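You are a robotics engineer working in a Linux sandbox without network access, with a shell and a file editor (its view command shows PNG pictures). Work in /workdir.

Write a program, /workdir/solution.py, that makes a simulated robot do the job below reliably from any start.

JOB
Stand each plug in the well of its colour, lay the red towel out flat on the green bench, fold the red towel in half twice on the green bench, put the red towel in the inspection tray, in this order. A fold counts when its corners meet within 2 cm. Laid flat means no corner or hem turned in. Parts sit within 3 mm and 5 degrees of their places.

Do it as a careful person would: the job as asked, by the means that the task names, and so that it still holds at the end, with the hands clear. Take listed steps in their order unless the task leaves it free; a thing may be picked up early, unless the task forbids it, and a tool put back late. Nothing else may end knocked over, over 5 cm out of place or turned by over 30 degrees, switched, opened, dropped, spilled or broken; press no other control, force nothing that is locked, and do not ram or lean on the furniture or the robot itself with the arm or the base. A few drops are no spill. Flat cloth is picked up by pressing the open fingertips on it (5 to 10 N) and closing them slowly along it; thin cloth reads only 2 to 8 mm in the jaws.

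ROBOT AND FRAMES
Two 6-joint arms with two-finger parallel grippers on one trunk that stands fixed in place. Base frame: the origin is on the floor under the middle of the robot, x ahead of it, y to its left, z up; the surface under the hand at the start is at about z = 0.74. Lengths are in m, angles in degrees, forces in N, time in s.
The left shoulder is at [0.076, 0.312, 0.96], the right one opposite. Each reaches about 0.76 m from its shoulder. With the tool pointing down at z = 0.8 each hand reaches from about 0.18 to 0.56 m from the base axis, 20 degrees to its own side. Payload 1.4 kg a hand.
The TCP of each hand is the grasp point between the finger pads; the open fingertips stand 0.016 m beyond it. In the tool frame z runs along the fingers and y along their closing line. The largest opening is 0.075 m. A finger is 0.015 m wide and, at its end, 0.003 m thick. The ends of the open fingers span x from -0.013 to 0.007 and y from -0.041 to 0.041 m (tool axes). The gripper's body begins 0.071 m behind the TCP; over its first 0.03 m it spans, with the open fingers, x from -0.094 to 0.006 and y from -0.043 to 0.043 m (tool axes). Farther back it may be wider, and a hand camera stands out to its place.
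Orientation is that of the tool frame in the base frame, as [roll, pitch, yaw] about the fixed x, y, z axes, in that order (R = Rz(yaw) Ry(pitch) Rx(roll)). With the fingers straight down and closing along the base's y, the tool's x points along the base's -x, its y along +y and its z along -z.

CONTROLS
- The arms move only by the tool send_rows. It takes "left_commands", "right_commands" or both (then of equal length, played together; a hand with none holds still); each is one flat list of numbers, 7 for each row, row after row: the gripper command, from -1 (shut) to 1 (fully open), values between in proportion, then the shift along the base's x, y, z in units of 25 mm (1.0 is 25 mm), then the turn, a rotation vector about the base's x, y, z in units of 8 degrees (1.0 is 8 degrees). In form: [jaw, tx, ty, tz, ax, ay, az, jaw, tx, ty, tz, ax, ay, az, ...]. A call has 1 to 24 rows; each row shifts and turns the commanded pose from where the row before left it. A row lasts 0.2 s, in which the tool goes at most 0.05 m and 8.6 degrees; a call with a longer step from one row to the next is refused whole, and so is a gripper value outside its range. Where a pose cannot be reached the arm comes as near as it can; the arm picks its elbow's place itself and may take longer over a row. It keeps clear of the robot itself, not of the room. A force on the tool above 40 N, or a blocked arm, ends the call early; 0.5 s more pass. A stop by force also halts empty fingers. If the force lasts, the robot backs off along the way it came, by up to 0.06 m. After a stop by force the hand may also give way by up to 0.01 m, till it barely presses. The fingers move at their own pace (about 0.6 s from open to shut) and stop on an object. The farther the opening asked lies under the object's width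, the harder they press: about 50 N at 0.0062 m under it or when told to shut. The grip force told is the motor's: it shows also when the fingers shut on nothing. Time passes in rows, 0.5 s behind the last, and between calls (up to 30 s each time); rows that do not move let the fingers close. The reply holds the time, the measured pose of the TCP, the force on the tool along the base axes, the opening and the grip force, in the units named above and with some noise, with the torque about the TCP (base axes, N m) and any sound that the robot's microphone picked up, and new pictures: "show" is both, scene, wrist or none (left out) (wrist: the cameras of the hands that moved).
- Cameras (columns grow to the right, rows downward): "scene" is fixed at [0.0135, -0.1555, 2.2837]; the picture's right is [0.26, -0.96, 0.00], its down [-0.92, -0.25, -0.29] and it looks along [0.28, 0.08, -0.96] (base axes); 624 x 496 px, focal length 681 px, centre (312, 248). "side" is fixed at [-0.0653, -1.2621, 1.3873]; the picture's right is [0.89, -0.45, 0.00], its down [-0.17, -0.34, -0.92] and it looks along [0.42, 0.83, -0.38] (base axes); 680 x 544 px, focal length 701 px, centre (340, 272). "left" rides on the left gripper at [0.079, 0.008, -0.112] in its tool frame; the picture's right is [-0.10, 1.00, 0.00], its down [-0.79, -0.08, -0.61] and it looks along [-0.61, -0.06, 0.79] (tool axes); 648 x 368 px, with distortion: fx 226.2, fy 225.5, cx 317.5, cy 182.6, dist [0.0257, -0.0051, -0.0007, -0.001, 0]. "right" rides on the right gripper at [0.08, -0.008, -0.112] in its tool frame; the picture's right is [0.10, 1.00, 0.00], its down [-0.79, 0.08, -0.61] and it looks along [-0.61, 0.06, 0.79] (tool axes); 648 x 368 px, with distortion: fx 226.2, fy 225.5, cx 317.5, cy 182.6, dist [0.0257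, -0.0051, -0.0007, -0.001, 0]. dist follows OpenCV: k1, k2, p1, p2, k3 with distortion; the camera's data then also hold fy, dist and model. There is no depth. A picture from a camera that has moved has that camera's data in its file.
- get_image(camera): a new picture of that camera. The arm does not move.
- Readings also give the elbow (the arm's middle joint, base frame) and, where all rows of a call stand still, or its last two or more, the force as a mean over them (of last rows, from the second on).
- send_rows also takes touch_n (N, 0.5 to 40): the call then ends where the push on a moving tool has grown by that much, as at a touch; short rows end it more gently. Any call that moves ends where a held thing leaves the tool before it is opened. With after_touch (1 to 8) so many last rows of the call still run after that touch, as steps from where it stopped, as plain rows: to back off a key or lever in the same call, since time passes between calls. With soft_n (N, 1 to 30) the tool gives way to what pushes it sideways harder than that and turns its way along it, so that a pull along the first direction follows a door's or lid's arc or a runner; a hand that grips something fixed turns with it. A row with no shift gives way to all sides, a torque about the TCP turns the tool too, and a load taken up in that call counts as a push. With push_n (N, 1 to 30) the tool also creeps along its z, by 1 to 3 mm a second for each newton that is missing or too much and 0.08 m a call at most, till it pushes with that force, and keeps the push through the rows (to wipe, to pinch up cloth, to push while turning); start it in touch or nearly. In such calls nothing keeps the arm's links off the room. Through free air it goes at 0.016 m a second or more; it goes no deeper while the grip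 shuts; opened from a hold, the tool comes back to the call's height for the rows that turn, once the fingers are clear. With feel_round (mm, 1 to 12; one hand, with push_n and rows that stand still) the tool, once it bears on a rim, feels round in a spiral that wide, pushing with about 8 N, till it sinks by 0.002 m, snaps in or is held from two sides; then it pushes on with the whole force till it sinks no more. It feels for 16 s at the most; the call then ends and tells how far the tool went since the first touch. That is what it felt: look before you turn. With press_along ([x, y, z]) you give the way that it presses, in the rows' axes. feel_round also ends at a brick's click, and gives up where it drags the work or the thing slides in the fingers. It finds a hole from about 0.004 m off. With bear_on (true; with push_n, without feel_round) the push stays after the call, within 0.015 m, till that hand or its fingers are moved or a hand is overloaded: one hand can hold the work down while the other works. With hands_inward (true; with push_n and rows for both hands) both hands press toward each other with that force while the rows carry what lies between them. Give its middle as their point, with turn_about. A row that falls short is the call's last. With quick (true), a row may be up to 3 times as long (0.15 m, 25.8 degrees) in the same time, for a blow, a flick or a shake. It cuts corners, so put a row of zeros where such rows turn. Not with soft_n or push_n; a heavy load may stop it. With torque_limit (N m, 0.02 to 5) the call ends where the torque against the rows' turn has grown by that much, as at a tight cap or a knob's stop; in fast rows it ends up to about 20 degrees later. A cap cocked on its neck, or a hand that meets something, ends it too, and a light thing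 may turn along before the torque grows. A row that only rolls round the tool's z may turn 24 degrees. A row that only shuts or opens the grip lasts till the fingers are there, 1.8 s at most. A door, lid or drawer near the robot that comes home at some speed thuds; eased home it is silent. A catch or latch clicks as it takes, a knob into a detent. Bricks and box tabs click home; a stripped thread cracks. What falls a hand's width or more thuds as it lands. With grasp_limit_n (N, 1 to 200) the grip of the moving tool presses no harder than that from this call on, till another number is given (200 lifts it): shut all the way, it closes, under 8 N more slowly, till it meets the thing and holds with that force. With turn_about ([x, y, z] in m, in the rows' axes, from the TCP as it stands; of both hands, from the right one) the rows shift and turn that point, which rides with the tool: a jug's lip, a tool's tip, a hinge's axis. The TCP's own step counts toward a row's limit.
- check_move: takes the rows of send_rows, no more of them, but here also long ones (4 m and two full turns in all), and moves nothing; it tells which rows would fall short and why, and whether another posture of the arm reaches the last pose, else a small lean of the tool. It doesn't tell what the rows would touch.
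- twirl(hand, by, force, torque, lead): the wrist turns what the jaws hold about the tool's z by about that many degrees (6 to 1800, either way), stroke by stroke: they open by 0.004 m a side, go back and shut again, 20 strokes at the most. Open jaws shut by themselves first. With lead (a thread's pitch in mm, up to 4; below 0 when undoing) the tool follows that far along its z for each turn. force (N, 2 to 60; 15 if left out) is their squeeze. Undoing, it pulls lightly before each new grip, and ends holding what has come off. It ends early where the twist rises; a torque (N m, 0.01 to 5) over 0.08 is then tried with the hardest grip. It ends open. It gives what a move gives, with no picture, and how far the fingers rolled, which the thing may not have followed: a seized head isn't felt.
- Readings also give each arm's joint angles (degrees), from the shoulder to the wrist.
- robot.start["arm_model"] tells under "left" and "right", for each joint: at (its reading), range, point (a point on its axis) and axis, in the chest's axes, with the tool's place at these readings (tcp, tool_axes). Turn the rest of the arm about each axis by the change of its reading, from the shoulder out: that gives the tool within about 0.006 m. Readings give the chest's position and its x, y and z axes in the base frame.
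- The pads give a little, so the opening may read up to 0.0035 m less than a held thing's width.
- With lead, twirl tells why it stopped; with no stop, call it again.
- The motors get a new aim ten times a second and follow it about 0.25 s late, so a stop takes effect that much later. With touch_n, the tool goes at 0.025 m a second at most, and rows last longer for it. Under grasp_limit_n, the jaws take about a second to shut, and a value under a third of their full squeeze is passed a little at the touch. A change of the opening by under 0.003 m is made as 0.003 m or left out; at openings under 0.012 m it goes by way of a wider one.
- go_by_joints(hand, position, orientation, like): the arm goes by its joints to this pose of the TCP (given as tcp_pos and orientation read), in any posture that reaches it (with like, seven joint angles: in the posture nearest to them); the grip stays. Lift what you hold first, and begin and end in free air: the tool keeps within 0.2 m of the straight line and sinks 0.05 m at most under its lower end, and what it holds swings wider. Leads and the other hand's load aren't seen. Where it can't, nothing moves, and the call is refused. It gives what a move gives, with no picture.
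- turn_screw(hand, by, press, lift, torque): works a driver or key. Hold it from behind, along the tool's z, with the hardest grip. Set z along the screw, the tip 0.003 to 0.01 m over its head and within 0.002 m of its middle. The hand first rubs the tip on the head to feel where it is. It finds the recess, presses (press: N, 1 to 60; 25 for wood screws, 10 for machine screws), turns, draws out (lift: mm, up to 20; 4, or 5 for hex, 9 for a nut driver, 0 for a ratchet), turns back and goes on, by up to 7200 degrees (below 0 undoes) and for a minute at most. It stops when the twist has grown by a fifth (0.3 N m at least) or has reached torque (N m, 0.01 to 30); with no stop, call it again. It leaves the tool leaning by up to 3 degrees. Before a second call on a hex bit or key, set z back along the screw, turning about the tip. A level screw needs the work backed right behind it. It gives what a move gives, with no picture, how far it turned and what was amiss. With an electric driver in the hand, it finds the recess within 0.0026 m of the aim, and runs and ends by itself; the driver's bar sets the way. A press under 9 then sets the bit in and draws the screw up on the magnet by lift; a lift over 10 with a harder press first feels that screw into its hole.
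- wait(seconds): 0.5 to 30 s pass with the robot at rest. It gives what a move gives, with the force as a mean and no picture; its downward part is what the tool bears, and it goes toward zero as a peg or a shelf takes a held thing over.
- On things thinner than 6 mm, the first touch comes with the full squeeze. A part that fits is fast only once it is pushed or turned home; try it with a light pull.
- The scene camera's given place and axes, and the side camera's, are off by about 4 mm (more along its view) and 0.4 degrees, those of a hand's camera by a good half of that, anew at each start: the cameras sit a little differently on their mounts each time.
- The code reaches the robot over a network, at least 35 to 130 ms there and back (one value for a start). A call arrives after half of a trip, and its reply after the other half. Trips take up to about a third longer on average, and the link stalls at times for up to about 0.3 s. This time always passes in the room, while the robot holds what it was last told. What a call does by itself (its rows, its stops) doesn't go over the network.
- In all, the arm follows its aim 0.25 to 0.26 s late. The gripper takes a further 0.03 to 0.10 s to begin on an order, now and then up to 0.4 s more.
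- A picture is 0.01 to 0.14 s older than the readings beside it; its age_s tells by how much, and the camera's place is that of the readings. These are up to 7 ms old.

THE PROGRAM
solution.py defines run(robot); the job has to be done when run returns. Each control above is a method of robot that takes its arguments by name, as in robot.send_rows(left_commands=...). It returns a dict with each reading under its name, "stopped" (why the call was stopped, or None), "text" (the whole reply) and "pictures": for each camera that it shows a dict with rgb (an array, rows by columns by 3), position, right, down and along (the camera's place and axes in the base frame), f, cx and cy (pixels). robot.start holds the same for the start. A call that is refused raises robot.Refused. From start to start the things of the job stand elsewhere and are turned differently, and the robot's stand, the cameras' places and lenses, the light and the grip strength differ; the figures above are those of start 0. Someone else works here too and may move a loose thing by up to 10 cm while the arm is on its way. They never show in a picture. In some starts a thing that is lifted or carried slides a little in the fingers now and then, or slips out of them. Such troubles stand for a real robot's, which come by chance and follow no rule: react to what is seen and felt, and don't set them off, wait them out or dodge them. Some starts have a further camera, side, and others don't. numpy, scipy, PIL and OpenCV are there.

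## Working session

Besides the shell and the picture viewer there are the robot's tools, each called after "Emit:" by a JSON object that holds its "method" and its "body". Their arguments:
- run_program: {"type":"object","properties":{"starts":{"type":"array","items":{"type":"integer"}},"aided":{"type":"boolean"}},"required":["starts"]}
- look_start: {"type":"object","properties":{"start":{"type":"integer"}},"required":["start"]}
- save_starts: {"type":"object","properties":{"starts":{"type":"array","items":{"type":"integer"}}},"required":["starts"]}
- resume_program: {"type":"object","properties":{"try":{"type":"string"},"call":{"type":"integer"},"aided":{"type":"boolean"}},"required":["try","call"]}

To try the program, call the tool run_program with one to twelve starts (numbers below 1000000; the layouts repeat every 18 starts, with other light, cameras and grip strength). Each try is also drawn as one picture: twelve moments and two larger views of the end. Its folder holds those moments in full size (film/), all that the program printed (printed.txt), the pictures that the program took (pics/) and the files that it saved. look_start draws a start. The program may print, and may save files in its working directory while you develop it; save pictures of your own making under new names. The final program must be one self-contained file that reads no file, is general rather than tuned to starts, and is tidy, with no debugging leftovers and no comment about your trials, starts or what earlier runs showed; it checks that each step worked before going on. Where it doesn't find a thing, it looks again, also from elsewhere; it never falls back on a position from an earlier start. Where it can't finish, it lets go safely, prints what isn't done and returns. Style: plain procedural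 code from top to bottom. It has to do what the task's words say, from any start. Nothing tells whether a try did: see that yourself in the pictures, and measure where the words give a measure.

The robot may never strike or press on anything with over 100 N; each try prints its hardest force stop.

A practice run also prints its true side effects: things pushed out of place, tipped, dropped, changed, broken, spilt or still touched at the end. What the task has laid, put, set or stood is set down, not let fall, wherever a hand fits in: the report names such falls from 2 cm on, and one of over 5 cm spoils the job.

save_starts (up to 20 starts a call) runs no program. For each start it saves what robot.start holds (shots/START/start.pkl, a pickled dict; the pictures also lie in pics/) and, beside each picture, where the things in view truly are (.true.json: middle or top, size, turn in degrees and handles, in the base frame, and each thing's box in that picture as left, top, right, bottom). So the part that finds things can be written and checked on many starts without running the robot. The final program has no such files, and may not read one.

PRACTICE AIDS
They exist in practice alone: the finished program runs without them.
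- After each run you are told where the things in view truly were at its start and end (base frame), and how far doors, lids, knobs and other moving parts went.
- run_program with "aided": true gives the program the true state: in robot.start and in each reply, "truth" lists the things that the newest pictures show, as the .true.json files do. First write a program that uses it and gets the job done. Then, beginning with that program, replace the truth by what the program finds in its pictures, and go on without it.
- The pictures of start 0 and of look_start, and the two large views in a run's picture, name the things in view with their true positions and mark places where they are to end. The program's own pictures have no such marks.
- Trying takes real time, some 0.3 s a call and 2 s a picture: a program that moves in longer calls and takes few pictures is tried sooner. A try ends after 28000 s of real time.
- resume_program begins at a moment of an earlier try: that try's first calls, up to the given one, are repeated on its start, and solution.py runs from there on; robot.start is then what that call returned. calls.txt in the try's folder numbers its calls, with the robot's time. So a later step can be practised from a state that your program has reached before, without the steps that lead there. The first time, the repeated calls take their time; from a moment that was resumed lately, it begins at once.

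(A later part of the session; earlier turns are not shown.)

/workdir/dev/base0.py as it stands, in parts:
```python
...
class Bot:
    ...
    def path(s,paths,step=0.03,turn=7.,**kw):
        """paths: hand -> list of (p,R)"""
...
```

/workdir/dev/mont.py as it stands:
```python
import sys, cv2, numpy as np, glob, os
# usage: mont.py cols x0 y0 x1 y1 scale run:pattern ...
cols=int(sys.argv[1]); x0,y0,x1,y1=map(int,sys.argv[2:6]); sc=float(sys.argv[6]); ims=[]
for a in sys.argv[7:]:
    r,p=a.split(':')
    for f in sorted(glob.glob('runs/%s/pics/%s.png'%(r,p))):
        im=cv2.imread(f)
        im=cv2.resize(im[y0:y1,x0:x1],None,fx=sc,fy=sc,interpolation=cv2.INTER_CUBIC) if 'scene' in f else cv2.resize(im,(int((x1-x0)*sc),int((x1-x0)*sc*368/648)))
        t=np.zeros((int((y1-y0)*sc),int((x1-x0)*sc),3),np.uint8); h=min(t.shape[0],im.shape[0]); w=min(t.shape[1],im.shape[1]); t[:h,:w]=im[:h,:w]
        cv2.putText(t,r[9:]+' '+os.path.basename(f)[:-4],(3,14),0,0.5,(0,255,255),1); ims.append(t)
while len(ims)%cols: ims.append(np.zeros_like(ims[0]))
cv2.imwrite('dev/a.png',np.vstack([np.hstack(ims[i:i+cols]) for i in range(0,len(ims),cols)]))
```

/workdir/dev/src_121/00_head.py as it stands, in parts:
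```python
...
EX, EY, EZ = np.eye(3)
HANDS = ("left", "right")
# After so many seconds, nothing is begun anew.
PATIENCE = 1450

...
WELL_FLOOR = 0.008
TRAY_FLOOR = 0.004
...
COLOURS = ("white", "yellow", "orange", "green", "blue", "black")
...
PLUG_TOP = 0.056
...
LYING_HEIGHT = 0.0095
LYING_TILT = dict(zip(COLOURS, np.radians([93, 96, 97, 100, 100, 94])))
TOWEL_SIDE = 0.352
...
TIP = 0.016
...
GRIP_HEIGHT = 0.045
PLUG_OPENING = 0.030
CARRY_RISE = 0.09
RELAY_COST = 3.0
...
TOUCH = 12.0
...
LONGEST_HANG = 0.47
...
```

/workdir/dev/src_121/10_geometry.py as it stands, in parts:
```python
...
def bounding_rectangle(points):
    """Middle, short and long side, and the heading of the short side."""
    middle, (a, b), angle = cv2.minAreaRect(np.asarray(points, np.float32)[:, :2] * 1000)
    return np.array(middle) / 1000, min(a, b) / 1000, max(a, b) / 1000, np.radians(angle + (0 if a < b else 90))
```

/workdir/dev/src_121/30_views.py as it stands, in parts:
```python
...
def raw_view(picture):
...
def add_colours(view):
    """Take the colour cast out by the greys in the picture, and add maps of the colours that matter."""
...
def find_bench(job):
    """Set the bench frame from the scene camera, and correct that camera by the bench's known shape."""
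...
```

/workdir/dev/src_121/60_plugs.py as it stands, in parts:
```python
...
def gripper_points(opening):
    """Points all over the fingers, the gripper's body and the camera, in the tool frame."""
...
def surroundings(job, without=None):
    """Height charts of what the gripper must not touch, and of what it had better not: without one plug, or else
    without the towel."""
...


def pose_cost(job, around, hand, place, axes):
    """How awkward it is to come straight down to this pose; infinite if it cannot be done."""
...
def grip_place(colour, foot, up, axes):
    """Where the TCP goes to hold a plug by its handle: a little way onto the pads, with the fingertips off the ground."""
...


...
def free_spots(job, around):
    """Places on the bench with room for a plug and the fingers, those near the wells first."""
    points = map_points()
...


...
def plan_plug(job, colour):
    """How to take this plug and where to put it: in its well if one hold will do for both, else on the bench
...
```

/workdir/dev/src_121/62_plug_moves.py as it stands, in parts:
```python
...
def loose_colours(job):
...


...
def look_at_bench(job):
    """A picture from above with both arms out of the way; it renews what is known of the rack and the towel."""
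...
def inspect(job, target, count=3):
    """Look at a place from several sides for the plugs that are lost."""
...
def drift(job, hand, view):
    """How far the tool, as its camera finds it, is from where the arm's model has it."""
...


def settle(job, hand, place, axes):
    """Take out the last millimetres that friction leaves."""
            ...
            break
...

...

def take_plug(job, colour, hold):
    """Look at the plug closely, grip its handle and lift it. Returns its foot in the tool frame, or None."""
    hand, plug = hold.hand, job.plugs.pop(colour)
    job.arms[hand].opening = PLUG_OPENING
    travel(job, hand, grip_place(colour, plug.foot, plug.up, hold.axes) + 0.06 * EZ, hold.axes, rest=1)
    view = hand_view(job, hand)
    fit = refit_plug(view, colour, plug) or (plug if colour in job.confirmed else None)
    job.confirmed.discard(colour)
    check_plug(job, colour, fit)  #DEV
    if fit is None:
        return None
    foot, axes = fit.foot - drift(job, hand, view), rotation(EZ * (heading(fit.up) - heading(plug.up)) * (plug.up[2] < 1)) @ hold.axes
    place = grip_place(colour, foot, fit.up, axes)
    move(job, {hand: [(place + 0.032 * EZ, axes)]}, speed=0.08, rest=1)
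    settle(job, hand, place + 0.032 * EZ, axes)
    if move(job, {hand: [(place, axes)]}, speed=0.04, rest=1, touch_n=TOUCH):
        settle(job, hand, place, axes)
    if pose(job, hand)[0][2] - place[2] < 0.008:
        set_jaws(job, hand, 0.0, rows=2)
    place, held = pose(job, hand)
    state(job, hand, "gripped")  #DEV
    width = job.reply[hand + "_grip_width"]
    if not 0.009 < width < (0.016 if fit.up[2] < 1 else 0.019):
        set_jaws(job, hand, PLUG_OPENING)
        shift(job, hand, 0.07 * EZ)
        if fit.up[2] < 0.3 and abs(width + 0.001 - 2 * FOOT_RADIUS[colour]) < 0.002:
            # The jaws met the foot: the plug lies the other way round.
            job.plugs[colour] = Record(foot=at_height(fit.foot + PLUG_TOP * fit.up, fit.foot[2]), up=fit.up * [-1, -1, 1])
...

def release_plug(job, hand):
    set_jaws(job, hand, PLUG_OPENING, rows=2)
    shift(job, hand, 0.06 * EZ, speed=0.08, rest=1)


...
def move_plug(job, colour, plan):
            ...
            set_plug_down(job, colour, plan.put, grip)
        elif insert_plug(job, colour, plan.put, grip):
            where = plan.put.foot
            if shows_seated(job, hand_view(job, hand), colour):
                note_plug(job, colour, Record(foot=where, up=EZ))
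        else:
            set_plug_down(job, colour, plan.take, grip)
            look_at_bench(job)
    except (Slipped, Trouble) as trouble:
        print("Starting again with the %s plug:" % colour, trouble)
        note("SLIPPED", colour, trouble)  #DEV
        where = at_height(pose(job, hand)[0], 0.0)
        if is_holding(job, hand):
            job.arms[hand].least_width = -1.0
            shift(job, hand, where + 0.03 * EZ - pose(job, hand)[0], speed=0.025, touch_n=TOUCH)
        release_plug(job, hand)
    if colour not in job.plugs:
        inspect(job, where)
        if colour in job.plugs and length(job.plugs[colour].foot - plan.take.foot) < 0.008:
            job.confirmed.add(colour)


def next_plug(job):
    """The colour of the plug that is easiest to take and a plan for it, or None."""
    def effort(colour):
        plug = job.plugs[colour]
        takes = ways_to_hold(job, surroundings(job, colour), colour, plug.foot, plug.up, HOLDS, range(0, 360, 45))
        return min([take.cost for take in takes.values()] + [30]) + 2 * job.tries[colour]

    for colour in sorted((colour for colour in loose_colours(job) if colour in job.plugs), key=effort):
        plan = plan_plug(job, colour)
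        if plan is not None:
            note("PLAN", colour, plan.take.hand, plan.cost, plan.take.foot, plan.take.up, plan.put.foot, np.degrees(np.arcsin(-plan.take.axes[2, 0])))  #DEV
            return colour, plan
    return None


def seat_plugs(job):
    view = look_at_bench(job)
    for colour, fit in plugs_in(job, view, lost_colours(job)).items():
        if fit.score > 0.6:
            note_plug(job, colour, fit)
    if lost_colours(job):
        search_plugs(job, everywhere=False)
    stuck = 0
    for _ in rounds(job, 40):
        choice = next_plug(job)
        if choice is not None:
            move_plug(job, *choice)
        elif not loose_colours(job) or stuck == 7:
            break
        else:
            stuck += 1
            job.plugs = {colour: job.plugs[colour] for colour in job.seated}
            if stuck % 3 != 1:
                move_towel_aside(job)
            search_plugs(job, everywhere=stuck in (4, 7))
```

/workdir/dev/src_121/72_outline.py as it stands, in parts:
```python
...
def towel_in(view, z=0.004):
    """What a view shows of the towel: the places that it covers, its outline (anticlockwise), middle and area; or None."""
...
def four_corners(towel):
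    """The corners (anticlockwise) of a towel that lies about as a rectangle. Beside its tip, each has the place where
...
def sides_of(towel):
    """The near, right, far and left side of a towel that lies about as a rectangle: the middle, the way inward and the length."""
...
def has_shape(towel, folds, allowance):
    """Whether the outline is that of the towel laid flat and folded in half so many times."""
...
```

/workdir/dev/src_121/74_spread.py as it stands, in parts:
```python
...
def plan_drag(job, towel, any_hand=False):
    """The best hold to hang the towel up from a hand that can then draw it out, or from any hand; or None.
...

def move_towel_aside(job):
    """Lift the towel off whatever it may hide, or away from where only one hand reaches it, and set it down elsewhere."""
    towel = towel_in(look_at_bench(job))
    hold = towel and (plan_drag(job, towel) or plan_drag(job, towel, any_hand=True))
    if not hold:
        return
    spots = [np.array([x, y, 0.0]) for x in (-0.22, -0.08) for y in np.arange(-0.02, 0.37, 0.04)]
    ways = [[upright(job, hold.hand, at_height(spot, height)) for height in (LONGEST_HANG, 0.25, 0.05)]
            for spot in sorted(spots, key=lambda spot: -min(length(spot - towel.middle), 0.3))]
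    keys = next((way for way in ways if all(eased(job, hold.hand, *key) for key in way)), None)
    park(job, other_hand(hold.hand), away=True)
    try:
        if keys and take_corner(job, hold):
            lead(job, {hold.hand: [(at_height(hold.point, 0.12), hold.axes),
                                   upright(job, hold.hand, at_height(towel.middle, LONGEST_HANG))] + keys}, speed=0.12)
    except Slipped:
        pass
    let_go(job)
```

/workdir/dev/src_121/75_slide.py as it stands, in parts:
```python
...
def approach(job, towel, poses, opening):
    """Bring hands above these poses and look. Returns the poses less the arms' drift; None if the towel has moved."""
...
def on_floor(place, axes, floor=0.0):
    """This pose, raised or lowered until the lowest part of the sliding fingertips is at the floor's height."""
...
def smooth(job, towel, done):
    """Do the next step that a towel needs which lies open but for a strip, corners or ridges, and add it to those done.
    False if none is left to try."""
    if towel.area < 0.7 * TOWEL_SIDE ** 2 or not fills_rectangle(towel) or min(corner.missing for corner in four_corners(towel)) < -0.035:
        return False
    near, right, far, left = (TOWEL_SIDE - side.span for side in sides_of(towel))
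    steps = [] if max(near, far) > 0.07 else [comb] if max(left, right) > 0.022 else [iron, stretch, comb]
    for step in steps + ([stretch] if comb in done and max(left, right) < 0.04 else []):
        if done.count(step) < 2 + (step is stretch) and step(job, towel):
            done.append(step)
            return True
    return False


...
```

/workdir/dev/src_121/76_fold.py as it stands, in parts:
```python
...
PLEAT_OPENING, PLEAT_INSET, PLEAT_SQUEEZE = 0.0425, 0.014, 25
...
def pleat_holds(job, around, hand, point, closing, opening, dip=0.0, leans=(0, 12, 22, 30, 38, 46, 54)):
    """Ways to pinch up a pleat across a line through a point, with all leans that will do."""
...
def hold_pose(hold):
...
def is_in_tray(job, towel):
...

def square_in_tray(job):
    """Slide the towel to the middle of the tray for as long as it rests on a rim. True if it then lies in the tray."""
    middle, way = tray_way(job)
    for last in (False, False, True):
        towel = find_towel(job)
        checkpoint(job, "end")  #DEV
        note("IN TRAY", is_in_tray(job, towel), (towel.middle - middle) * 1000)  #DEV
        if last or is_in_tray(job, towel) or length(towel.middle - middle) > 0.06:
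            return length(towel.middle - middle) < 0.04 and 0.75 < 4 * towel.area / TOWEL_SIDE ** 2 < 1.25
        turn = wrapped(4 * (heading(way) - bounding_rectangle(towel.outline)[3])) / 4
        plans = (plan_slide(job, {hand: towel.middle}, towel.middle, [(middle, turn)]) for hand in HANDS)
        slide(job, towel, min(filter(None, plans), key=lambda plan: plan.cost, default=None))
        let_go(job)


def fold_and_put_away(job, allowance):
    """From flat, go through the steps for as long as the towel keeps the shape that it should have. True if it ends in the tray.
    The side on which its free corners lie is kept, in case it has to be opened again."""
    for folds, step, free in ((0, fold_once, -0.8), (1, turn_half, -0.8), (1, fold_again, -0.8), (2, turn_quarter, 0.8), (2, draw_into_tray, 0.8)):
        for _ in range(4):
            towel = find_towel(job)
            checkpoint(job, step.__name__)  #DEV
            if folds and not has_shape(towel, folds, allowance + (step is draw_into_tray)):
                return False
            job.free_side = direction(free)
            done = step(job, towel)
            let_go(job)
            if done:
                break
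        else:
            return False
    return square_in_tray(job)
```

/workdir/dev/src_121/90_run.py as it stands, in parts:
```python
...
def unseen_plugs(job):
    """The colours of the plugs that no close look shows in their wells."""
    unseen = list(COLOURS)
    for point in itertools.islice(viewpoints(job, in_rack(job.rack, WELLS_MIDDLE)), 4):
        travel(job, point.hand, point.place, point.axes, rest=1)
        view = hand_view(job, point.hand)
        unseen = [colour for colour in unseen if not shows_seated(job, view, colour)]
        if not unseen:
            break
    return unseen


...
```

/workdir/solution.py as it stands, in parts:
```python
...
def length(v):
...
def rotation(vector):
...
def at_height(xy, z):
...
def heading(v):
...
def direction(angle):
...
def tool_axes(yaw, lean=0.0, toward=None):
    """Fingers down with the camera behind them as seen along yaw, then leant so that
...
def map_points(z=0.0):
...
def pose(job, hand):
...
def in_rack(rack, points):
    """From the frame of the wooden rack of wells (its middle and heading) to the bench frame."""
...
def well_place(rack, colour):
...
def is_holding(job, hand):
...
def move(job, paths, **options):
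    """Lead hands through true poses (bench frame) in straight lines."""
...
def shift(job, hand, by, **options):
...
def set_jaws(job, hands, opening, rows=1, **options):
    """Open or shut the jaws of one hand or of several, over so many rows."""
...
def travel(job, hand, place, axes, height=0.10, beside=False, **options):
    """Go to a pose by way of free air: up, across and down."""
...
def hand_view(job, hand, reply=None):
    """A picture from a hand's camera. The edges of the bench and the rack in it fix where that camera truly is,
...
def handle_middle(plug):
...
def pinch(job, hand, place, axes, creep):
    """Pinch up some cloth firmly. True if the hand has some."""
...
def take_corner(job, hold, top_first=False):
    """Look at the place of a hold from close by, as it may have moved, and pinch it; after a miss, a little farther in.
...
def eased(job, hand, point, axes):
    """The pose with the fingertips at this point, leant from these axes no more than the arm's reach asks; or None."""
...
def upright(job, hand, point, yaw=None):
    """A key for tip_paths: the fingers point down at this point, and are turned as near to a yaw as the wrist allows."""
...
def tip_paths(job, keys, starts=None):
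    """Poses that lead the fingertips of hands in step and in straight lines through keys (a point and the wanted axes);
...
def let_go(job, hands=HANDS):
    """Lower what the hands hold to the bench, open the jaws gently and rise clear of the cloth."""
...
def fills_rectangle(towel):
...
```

View /workdir/dev/a.png

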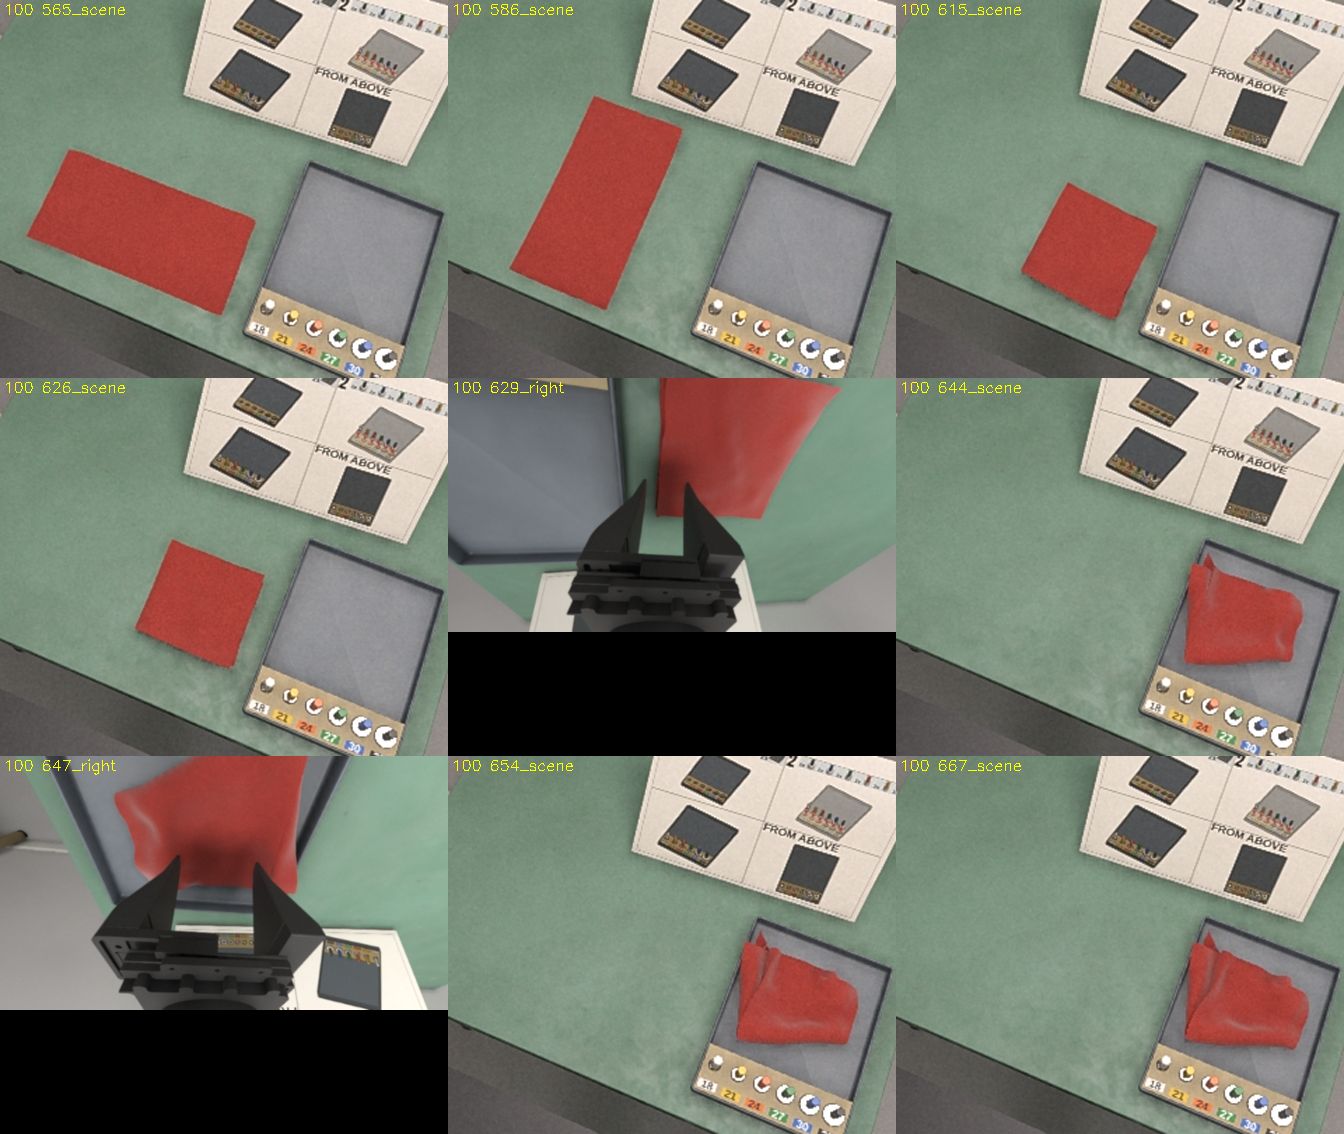

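View /workdir/runs/121_start101/film.png

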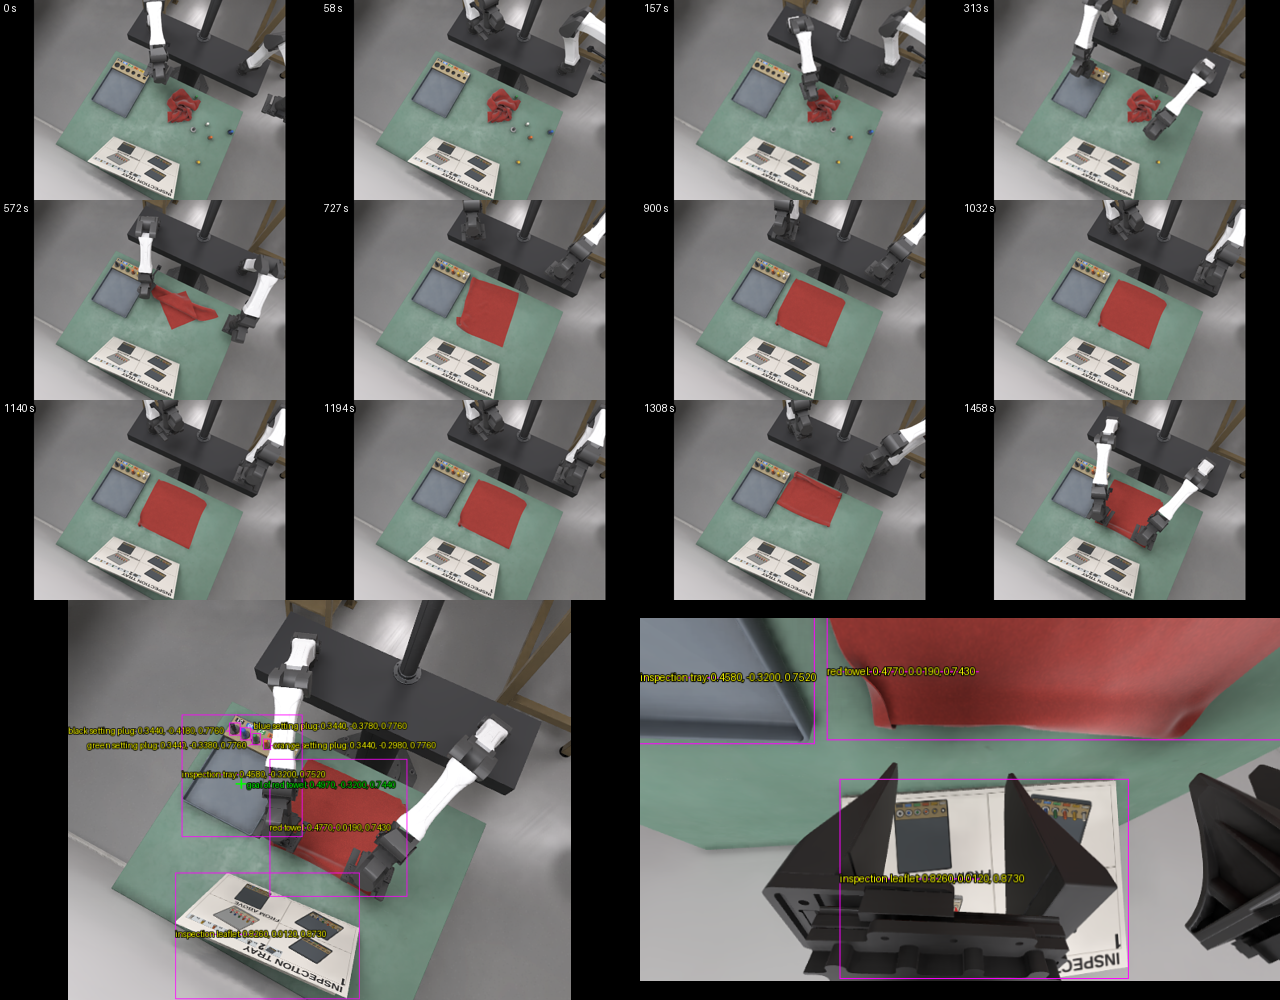

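View /workdir/runs/121_start91/film.png

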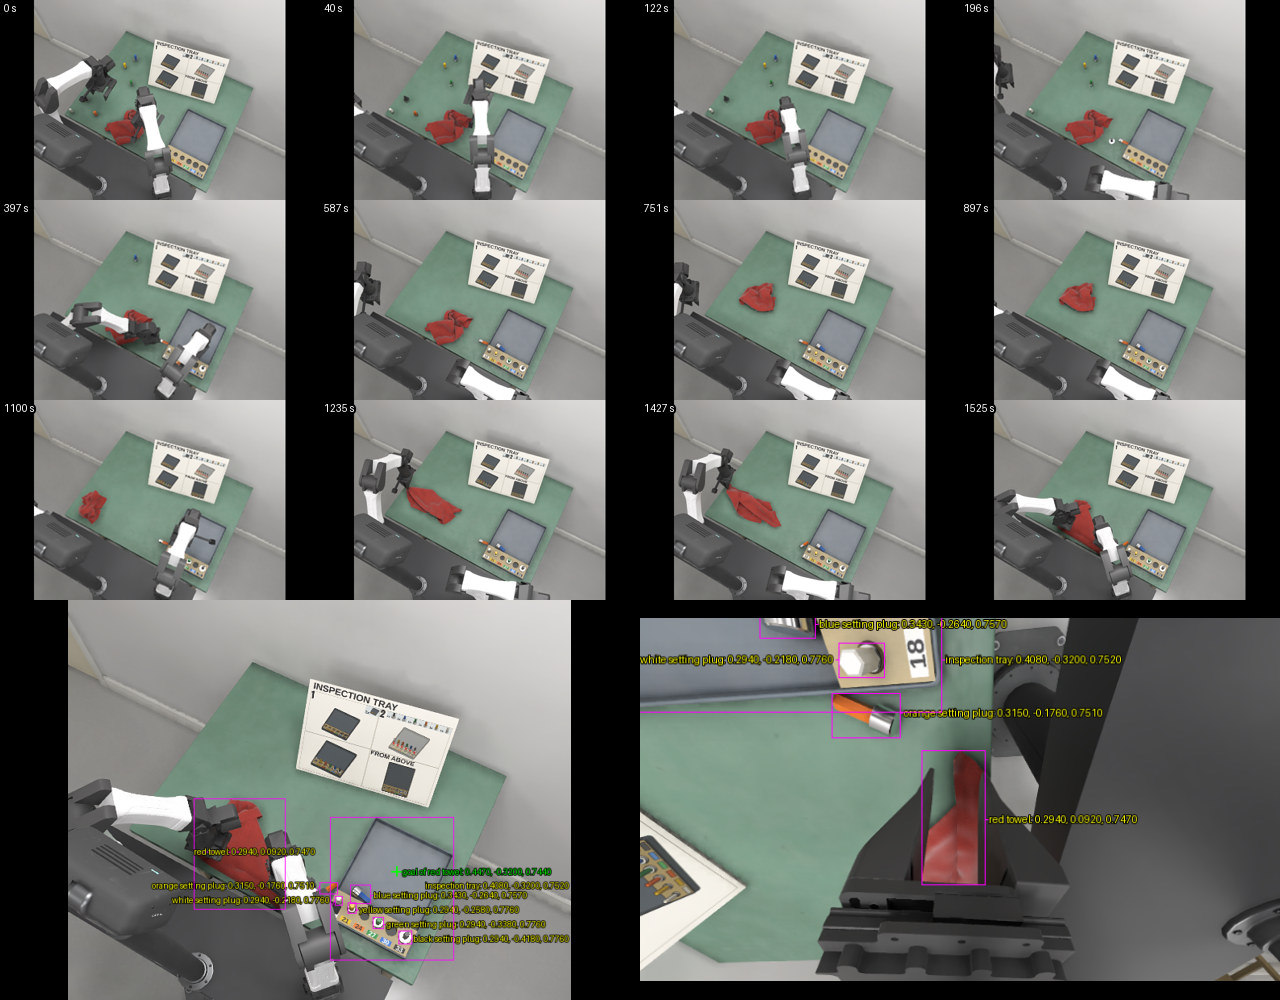

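```bash
cd /workdir; python3 dev/mont.py 3 150 130 470 400 1.4 121_start101:612_scene 121_start101:632_scene 121_start101:635_left 121_start101:638_right 121_start101:800_scene 121_start101:816_scene 121_start101:901_scene 121_start101:936_scene 121_start101:939_left
cat > dev/fin.py <<'E'
import sys, json, glob, cv2, numpy as np
sys.path.insert(0, '/workdir'); import solution as S
def pic(f):
    d = json.load(open(f[:-4] + '.json')); d['rgb'] = cv2.imread(f)[..., ::-1]; return d
def load(run):
    fs = sorted(glob.glob('runs/%s/pics/*_scene.png' % run))
    job = S.Record(robot=S.Record(get_image=lambda camera: {'pictures': {'scene': pic(fs[1])}}))
    S.find_bench(job); return job, fs
def view(job, f):
    v = S.add_colours(S.raw_view(pic(f))); v.place, v.axes = job.scene.place, job.scene.axes; v.hidden = np.zeros_like(v.light); return v
if __name__ == '__main__':
  np.set_printoptions(precision=1, suppress=True)
  for s in sys.argv[1:]:
    job, fs = load('121_start' + s)
    for f in fs[-4 if s == '100' else -2:-1]:
        t = S.towel_in(view(job, f)); _, a, b, _ = S.bounding_rectangle(t.outline)
        print(s, f[-13:], round(t.area / a / b, 3), round(t.area / S.TOWEL_SIDE ** 2, 3), np.sort([x.span for x in S.sides_of(t)]) * 1000, np.array([c.missing for c in S.four_corners(t)]) * 1000, [S.has_shape(t, 2, a) for a in (1, 1.25, 1.5, 2, 3)])
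E
timeout 40 python3 dev/fin.py 90 92 93 94 95 96 97 98 99 100; for s in 97 99; do tail -n 26 runs/121_start$s/calls.txt | awk '{if(p)printf "%s%.1f ", ($4=="get_image"?"I":""), $2-p; p=$2}'; echo; done; sed -n '606,622p' runs/121_start101/calls.txt | awk '{if(p)printf "%s%.1f ", ($4=="get_image"?"I":""), $2-p; p=$2}'; python3 -c "
import json
for f in ('635_left','638_right','939_left','942_right'):
    d=json.load(open('runs/121_start101/pics/%s.json'%f)); print(f,d['position'],d['along'],d['right'])"; ls runs/*_start{1,19,37,55,73}/state_*.pkl 2>/dev/null | grep -E "cal|plugs" | tail -n 3; ls runs/*_start{11,29,47,65,83}/state_plugs.pkl 2>/dev/null | tail -n 2
```

```text
90 572_scene.png 0.977 0.259 [176.1 178.6 181.8 182. ] [4.9 6.6 3.8 9.9] [np.True_, np.True_, np.True_, np.True_, np.True_]
92 549_scene.png 0.963 0.263 [174.5 178.3 183.6 187.4] [9.5 8.1 6.9 4.1] [np.False_, np.True_, np.True_, np.True_, np.True_]
93 602_scene.png 0.979 0.257 [175.3 177.8 181.  181.8] [5.8 6.2 3.9 9. ] [np.True_, np.True_, np.True_, np.True_, np.True_]
94 764_scene.png 0.971 0.263 [175.4 180.6 183.8 185.9] [10.2  8.3  6.7  7.6] [np.True_, np.True_, np.True_, np.True_, np.True_]
95 503_scene.png 0.961 0.254 [171.6 179.5 179.9 180.8] [6.2 5.2 6.5 7.4] [np.True_, np.True_, np.True_, np.True_, np.True_]
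96 580_scene.png 0.981 0.256 [173.7 177.4 181.  181.4] [5.5 7.2 5.5 5.6] [np.True_, np.True_, np.True_, np.True_, np.True_]
97 580_scene.png 0.965 0.254 [172.7 176.7 179.6 181.3] [6.  8.8 5.7 4.7] [np.True_, np.True_, np.True_, np.True_, np.True_]
98 567_scene.png 0.97 0.263 [174.8 181.7 182.4 183.8] [6.5 6.8 5.3 3.9] [np.True_, np.True_, np.True_, np.True_, np.True_]
99 592_scene.png 0.98 0.256 [173.4 178.6 180.5 181.9] [5.8 7.  8.1 6.8] [np.True_, np.True_, np.True_, np.True_, np.True_]
100 644_scene.png 0.729 0.226 [112.5 124.5 204.  235.7] [-15.2 -25.1  35.2  16.1] [False, False, False, False, False]
100 654_scene.png 0.738 0.232 [113.2 134.1 200.2 249.9] [-12.2 -24.8  32.1  26. ] [False, False, False, False, False]
100 667_scene.png 0.728 0.234 [114.1 139.3 197.4 258.9] [-12.2 -26.2  33.1  31.1] [False, False, False, False, False]
2.2 4.2 I0.1 3.8 1.1 I0.1 1.5 1.0 1.0 1.0 1.4 1.4 1.8 5.4 1.8 3.0 1.2 2.2 0.8 2.6 I0.1 2.4 I0.1 2.5 I0.0 
3.9 1.2 I0.0 1.5 1.0 1.0 1.0 1.2 1.4 1.8 5.4 3.6 3.2 1.8 2.2 1.2 3.0 I0.1 2.7 I0.1 4.1 4.1 I0.1 3.2 I0.1 
0.7 0.8 0.9 1.4 3.0 2.5 I0.1 3.2 1.2 I0.0 2.7 0.8 I0.0 1.0 0.7 0.8 635_left [0.4586, 0.1974, 0.9006] [0.8097, -0.1327, -0.5717] [0.1023, 0.9911, -0.0853]
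638_right [0.1968, 0.0509, 1.0247] [0.6836, 0.3476, -0.6418] [-0.3159, 0.9336, 0.169]
939_left [0.3151, 0.1415, 0.9328] [0.5628, -0.0711, -0.8236] [0.0834, 0.9961, -0.029]
942_right [0.3065, -0.1102, 0.9275] [0.6314, 0.0462, -0.7742] [-0.0683, 0.9976, 0.0038]
runs/072_start55/state_plugs.pkl
runs/112_start73/state_cal.pkl
runs/112_start73/state_plugs.pkl
runs/065_start47/state_plugs.pkl
runs/072_start65/state_plugs.pkl
```

View /workdir/dev/a.png

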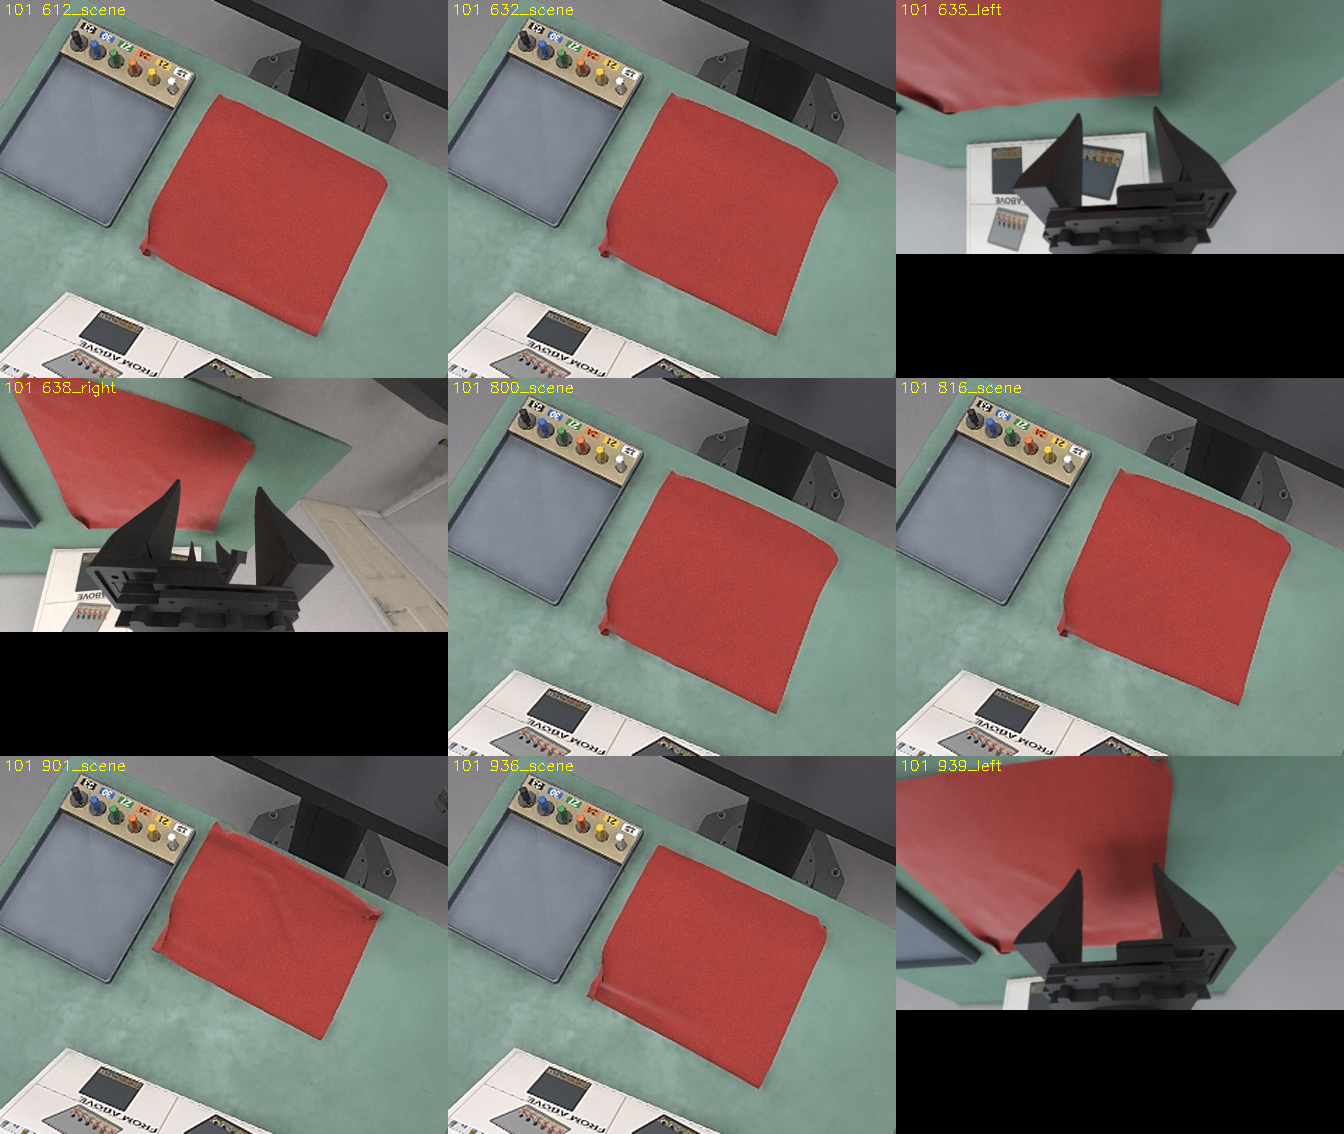

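```bash
cd /workdir; python3 - <<'E'
def sub(path, old, new):
    s = open(path).read()
    assert s.count(old) == 1, (path, old, s.count(old))
    open(path, 'w').write(s.replace(old, new))

sub('src/00_head.py', 'PATIENCE = 1450', 'PATIENCE = 1400')
sub('src/00_head.py', 'PLUG_OPENING = 0.030\n', 'PLUG_OPENING, END_OPENING = 0.030, 0.072\n')

s = open('src/60_plugs.py').read().rstrip('\n') + '''


def plan_freeing(job, colour):
    """How to grip a fallen plug by its two ends, and where to lay it down with room round it; or None."""
    plug, around, holds = job.plugs[colour], surroundings(job, colour), []
    around.points = gripper_points(END_OPENING)
    middle, along = at_height(plug.foot + PLUG_TOP / 2 * plug.up, max(handle_middle(plug)[2] - LYING_HEIGHT, 0.0)), heading(plug.up)
    for hand, side, turn, lean, ahead, aside in itertools.product(HANDS, (-90, 90), (0, -10, 10), (0, -20, 20, 40),
                                                                  (0, -0.003, 0.003), (0, -0.004, 0.004, -0.007, 0.007)):
        axes = tool_axes(along + np.radians(side + turn), np.radians(lean))
        place, _ = on_floor(middle + rotation(EZ * along) @ [ahead, aside, 0] - axes @ [-0.002, 0, TIP], axes, middle[2] + 0.003)
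        cost = pose_cost(job, around, hand, place, axes) + (turn / 10) ** 2 + (lean / 30) ** 2 + (np.hypot(ahead, aside) / 0.004) ** 2
        holds += [Record(cost=cost, hand=hand, place=place, axes=axes)] * int(cost < np.inf)
    spots = free_spots(job, around)[:80:2]
    for hold in sorted(holds, key=lambda hold: hold.cost)[:12]:
        costs = [pose_cost(job, around, hold.hand, hold.place + spot - middle, hold.axes) for spot in spots]
        if min(costs, default=np.inf) < np.inf:
            hold.put = hold.place + spots[np.argmin(costs)] - middle
            return hold
    return None
'''
open('src/60_plugs.py', 'w').write(s)

P = 'src/62_plug_moves.py'
descent = '''    move(job, {hand: [(place + 0.032 * EZ, axes)]}, speed=0.08, rest=1)
    settle(job, hand, place + 0.032 * EZ, axes)
    if move(job, {hand: [(place, axes)]}, speed=0.04, rest=1, touch_n=TOUCH):
        settle(job, hand, place, axes)
    if pose(job, hand)[0][2] - place[2] < 0.008:
        set_jaws(job, hand, 0.0, rows=2)
'''
sub(P, '    place = grip_place(colour, foot, fit.up, axes)\n' + descent, '    grip_at(job, hand, grip_place(colour, foot, fit.up, axes), axes)\n')
sub(P, 'def take_plug(job, colour, hold):', 'def grip_at(job, hand, place, axes):\n    """Come straight down to a pose and shut the jaws, unless the fingers meet something on the way."""\n' + descent + '\n\ndef take_plug(job, colour, hold):')
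sub(P, '''def release_plug(job, hand):
    set_jaws(job, hand, PLUG_OPENING, rows=2)
    shift(job, hand, 0.06 * EZ, speed=0.08, rest=1)
''', '''def release_plug(job, hand, opening=PLUG_OPENING):
    set_jaws(job, hand, opening, rows=2)
    shift(job, hand, 0.06 * EZ, speed=0.08, rest=1)


def set_down_here(job, hand, opening=PLUG_OPENING):
    """Lower the plug that a hand may hold until it touches, and let go. Returns the place below the hand."""
    where = at_height(pose(job, hand)[0], 0.0)
    if is_holding(job, hand):
        job.arms[hand].least_width = -1.0
        shift(job, hand, where + TIP * EZ - pose(job, hand)[0], speed=0.025, rest=1, touch_n=TOUCH)
    release_plug(job, hand, opening)
    return where
''')
sub(P, '''        where = at_height(pose(job, hand)[0], 0.0)
        if is_holding(job, hand):
            job.arms[hand].least_width = -1.0
            shift(job, hand, where + 0.03 * EZ - pose(job, hand)[0], speed=0.025, touch_n=TOUCH)
        release_plug(job, hand)
''', '        where = set_down_here(job, hand)\n')
sub(P, 'def next_plug(job):', '''def free_plug(job, colour):
    """Take a fallen plug by its two ends from where the fingers have no room beside its handle, and lay it down elsewhere.
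    False if there is no way to try that."""
    plan = colour in job.plugs and job.plugs[colour].up[2] < 0.5 and job.tries[colour] < 8 and plan_freeing(job, colour)
    if not plan:
        return False
    hand = plan.hand
    del job.plugs[colour]
    job.tries[colour] += 1
    job.arms[hand].opening = END_OPENING
    try:
        travel(job, hand, plan.place + 0.06 * EZ, plan.axes, rest=1)
        grip_at(job, hand, plan.place - drift(job, hand, hand_view(job, hand)), plan.axes)
        if abs(job.reply[hand + "_grip_width"] - PLUG_TOP) < 0.007:
            job.arms[hand].least_width = PLUG_TOP / 2
            shift(job, hand, CARRY_RISE * EZ, speed=0.10)
            travel(job, hand, plan.put + CARRY_RISE * EZ, plan.axes, height=0.08, rest=1)
    except (Slipped, Trouble) as trouble:
        print("Starting again with the %s plug:" % colour, trouble)
    inspect(job, set_down_here(job, hand, END_OPENING))
    return True


def next_plug(job):''')
sub(P, '''            break
        else:
            stuck += 1''', '''            break
        elif not any(free_plug(job, colour) for colour in loose_colours(job)):
            stuck += 1''')

P = 'src/74_spread.py'
sub(P, '''def move_towel_aside(job):
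    """Lift the towel off whatever it may hide, or away from where only one hand reaches it, and set it down elsewhere."""
    towel = towel_in(look_at_bench(job))
    hold = towel and (plan_drag(job, towel) or plan_drag(job, towel, any_hand=True))
    if not hold:
''', '''def plan_middle_pleat(job, towel):
    """The best hold for a pleat in the middle of the towel, which will also do on the floor of the tray; or None."""
    around, point = surroundings(job), at_height(towel.middle, TRAY_FLOOR)
    holds = [hold for hand, turn in itertools.product(HANDS, np.radians([0, 45, 90, 135]))
             for hold in pleat_holds(job, around, hand, point, direction(turn), PLEAT_OPENING)]
    return min(holds, key=lambda hold: hold.cost, default=None)


def take_middle_pleat(job, towel, hold):
    poses = approach(job, towel, {hold.hand: hold_pose(hold)}, hold.opening)
    return bool(poses) and pinch(job, hold.hand, *poses[hold.hand], np.zeros(3))


def move_towel_aside(job):
    """Lift the towel off whatever it may hide, out of the tray or away from where only one hand reaches it,
    and set it down elsewhere."""
    towel = towel_in(look_at_bench(job))
    by_corner = towel and (plan_drag(job, towel) or plan_drag(job, towel, any_hand=True))
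    hold = by_corner or (towel and plan_middle_pleat(job, towel))
    if not hold:
''')
sub(P, '        if keys and take_corner(job, hold):\n', '        if keys and (take_corner(job, hold) if by_corner else take_middle_pleat(job, towel, hold)):\n')
sub(P, '    except Slipped:\n        pass\n    let_go(job)', '    except (Slipped, Trouble) as trouble:\n        print("The towel was not moved aside:", trouble)\n    let_go(job)')

sub('src/75_slide.py', '''        if done.count(step) < 2 + (step is stretch) and step(job, towel):
            done.append(step)
            return True
''', '''        if done.count(step) < 2 + (step is stretch):
            done.append(step)
            if step(job, towel):
                return True
            done.pop()
''')
sub('src/75_slide.py', 'and add it to those done.\n    False if none is left to try.', 'and add it to those done,\n    even if it ends in trouble. False if none is left to try.')

P = 'src/76_fold.py'
sub(P, '''def square_in_tray(job):
    """Slide the towel to the middle of the tray for as long as it rests on a rim. True if it then lies in the tray."""''',
'''def square_in_tray(job, allowance):
    """Slide the towel to the middle of the tray for as long as it rests on a rim. True if it then lies folded in the tray."""''')
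sub(P, '''        if last or is_in_tray(job, towel) or length(towel.middle - middle) > 0.06:
            return length(towel.middle - middle) < 0.04 and 0.75 < 4 * towel.area / TOWEL_SIDE ** 2 < 1.25''',
'''        if last or is_in_tray(job, towel) or length(towel.middle - middle) > 0.06 or not fills_rectangle(towel):
            return length(towel.middle - middle) < 0.04 and has_shape(towel, 2, allowance)''')
sub(P, '    return square_in_tray(job)', '    return square_in_tray(job, allowance + 0.6)')
sub('src/90_run.py', 'WELLS_MIDDLE)), 4):', 'WELLS_MIDDLE)), 6):')
E
dev/build.sh final; python3 dev/u6.py
cat > dev/t9.py <<'E'
import sys, pickle, glob, time, numpy as np
sys.path.insert(0, '/workdir'); sys.path.insert(0, '/workdir/dev'); import solution as S; import fin
from solution import *
np.set_printoptions(precision=3, suppress=True)
def job_of(p):
    d, _ = pickle.load(open(p, 'rb')); job = Record(robot=None, **{"free_side": np.zeros(3), **d})
    job.reply = pickle.load(open(sorted(glob.glob('shots/*/start.pkl'))[0], 'rb')); return job
if sys.argv[1] == 'plug':
    job = job_of('runs/112_start73/state_cal.pkl')
    job.towel_map = np.zeros(map_points().shape[:2], bool); job.seated = {'white', 'yellow', 'green', 'black'}
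    job.plugs = {c: Record(foot=well_place(job.rack, c) + WELL_FLOOR * EZ, up=EZ) for c in job.seated}
    for c, local, yaw, fl in (('orange', [0.029, 0.144], -20, 0), ('orange', [0.029, 0.140], 0, 0), ('blue', [0.057, 0.056], 90, .004), ('blue', [0.057, 0.056], -90, .004), ('blue', [0.16, 0.104], 180, .004)):
        t = LYING_TILT[c]; up = np.sin(t) * direction(job.rack[2] + np.radians(yaw)) + np.cos(t) * EZ
        hm = at_height(in_rack(job.rack, [*local, 0]) + 0.017 * up, fl + LYING_HEIGHT)
        job.plugs[c] = Record(foot=hm - GRIP_HEIGHT * up, up=up); t0 = time.time()
        p = plan_freeing(job, c); print(c, local, yaw, p and (p.hand, round(p.cost, 1), p.place, p.axes[:, 2], p.put), round(time.time() - t0, 1), flush=True)
        if p and local[1] in (0.144, 0.056) and yaw != -90:
            job.plugs[c] = Record(foot=job.plugs[c].foot + p.put - p.place, up=up); q = plan_plug(job, c); print('   then', q and (q.take.hand, q.last, round(q.cost, 1)), flush=True)
        del job.plugs[c]
else:
    j, fs = fin.load('121_start100'); spoilt = towel_in(fin.view(j, fs[-4]))
    for s in (28, 59, 63, 80, 18, 49, 60):
        job = job_of('runs/120_start%d/state_plugs.pkl' % s); towel = spoilt
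        job.seated = set(COLOURS); job.plugs = {c: Record(foot=well_place(job.rack, c) + WELL_FLOOR * EZ, up=EZ) for c in COLOURS}
        hold = plan_middle_pleat(job, towel); corner = plan_drag(job, towel, True) if s == 28 else '-'
        spots = [np.array([x, y, 0.0]) for x in (-0.22, -0.08) for y in np.arange(-0.02, 0.37, 0.04)]
        ways = [[upright(job, hold.hand, at_height(spot, h)) for h in (LONGEST_HANG, 0.25, 0.05)] for spot in sorted(spots, key=lambda spot: -min(length(spot - towel.middle), 0.3))]
        keys = next((w for w in ways if all(eased(job, hold.hand, *k) for k in w)), None)
        path = keys and tip_paths(job, {hold.hand: [(at_height(hold.point, 0.12), hold.axes), upright(job, hold.hand, at_height(towel.middle, LONGEST_HANG))] + keys}, {hold.hand: hold_pose(hold)})
        print(s, hold.hand, round(hold.cost, 1), keys and keys[-1][0], bool(path), corner, flush=True)
E
(timeout 35 python3 dev/t9.py plug > dev/o1.txt 2>&1 &  timeout 35 python3 dev/t9.py towel > dev/o2.txt 2>&1; wait); cut -c1-220 dev/o1.txt dev/o2.txt
```

```text
2657 solution.py
undefined set()
unused []
orange [0.029, 0.144] -20 ('right', np.float64(5.7), array([-0.231, -0.136,  0.021]), array([-0.06 , -0.337, -0.94 ]), array([-0.287, -0.071,  0.021])) 0.6
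   then ('right', False, np.float64(2.9))
orange [0.029, 0.14] 0 ('left', np.float64(5.4), array([-0.233, -0.129,  0.019]), array([-0.001, -0.643, -0.766]), array([-0.289, -0.059,  0.019])) 0.6
blue [0.057, 0.056] 90 ('right', np.float64(3.1), array([-0.2  , -0.232,  0.023]), array([ 0.,  0., -1.]), array([-0.164, -0.078,  0.019])) 0.5
   then ('left', False, np.float64(13.0))
blue [0.057, 0.056] -90 ('right', np.float64(3.1), array([-0.2  , -0.232,  0.023]), array([ 0.,  0., -1.]), array([-0.164, -0.078,  0.019])) 0.5
blue [0.16, 0.104] 180 ('right', np.float64(3.6), array([-0.102, -0.189,  0.023]), array([ 0.,  0., -1.]), array([-0.169, -0.083,  0.019])) 0.6
28 right 0.2 [-0.22  0.02  0.05] True None
59 right 0.3 [-0.22  0.02  0.05] True -
63 right 0.1 [-0.22  0.02  0.05] True -
80 right 0.2 [-0.22  0.02  0.05] True -
18 right 0.0 [-0.22  0.02  0.05] True -
49 right 0.0 [-0.22  0.02  0.05] True -
60 right 0.1 [-0.22  0.02  0.05] True -
```

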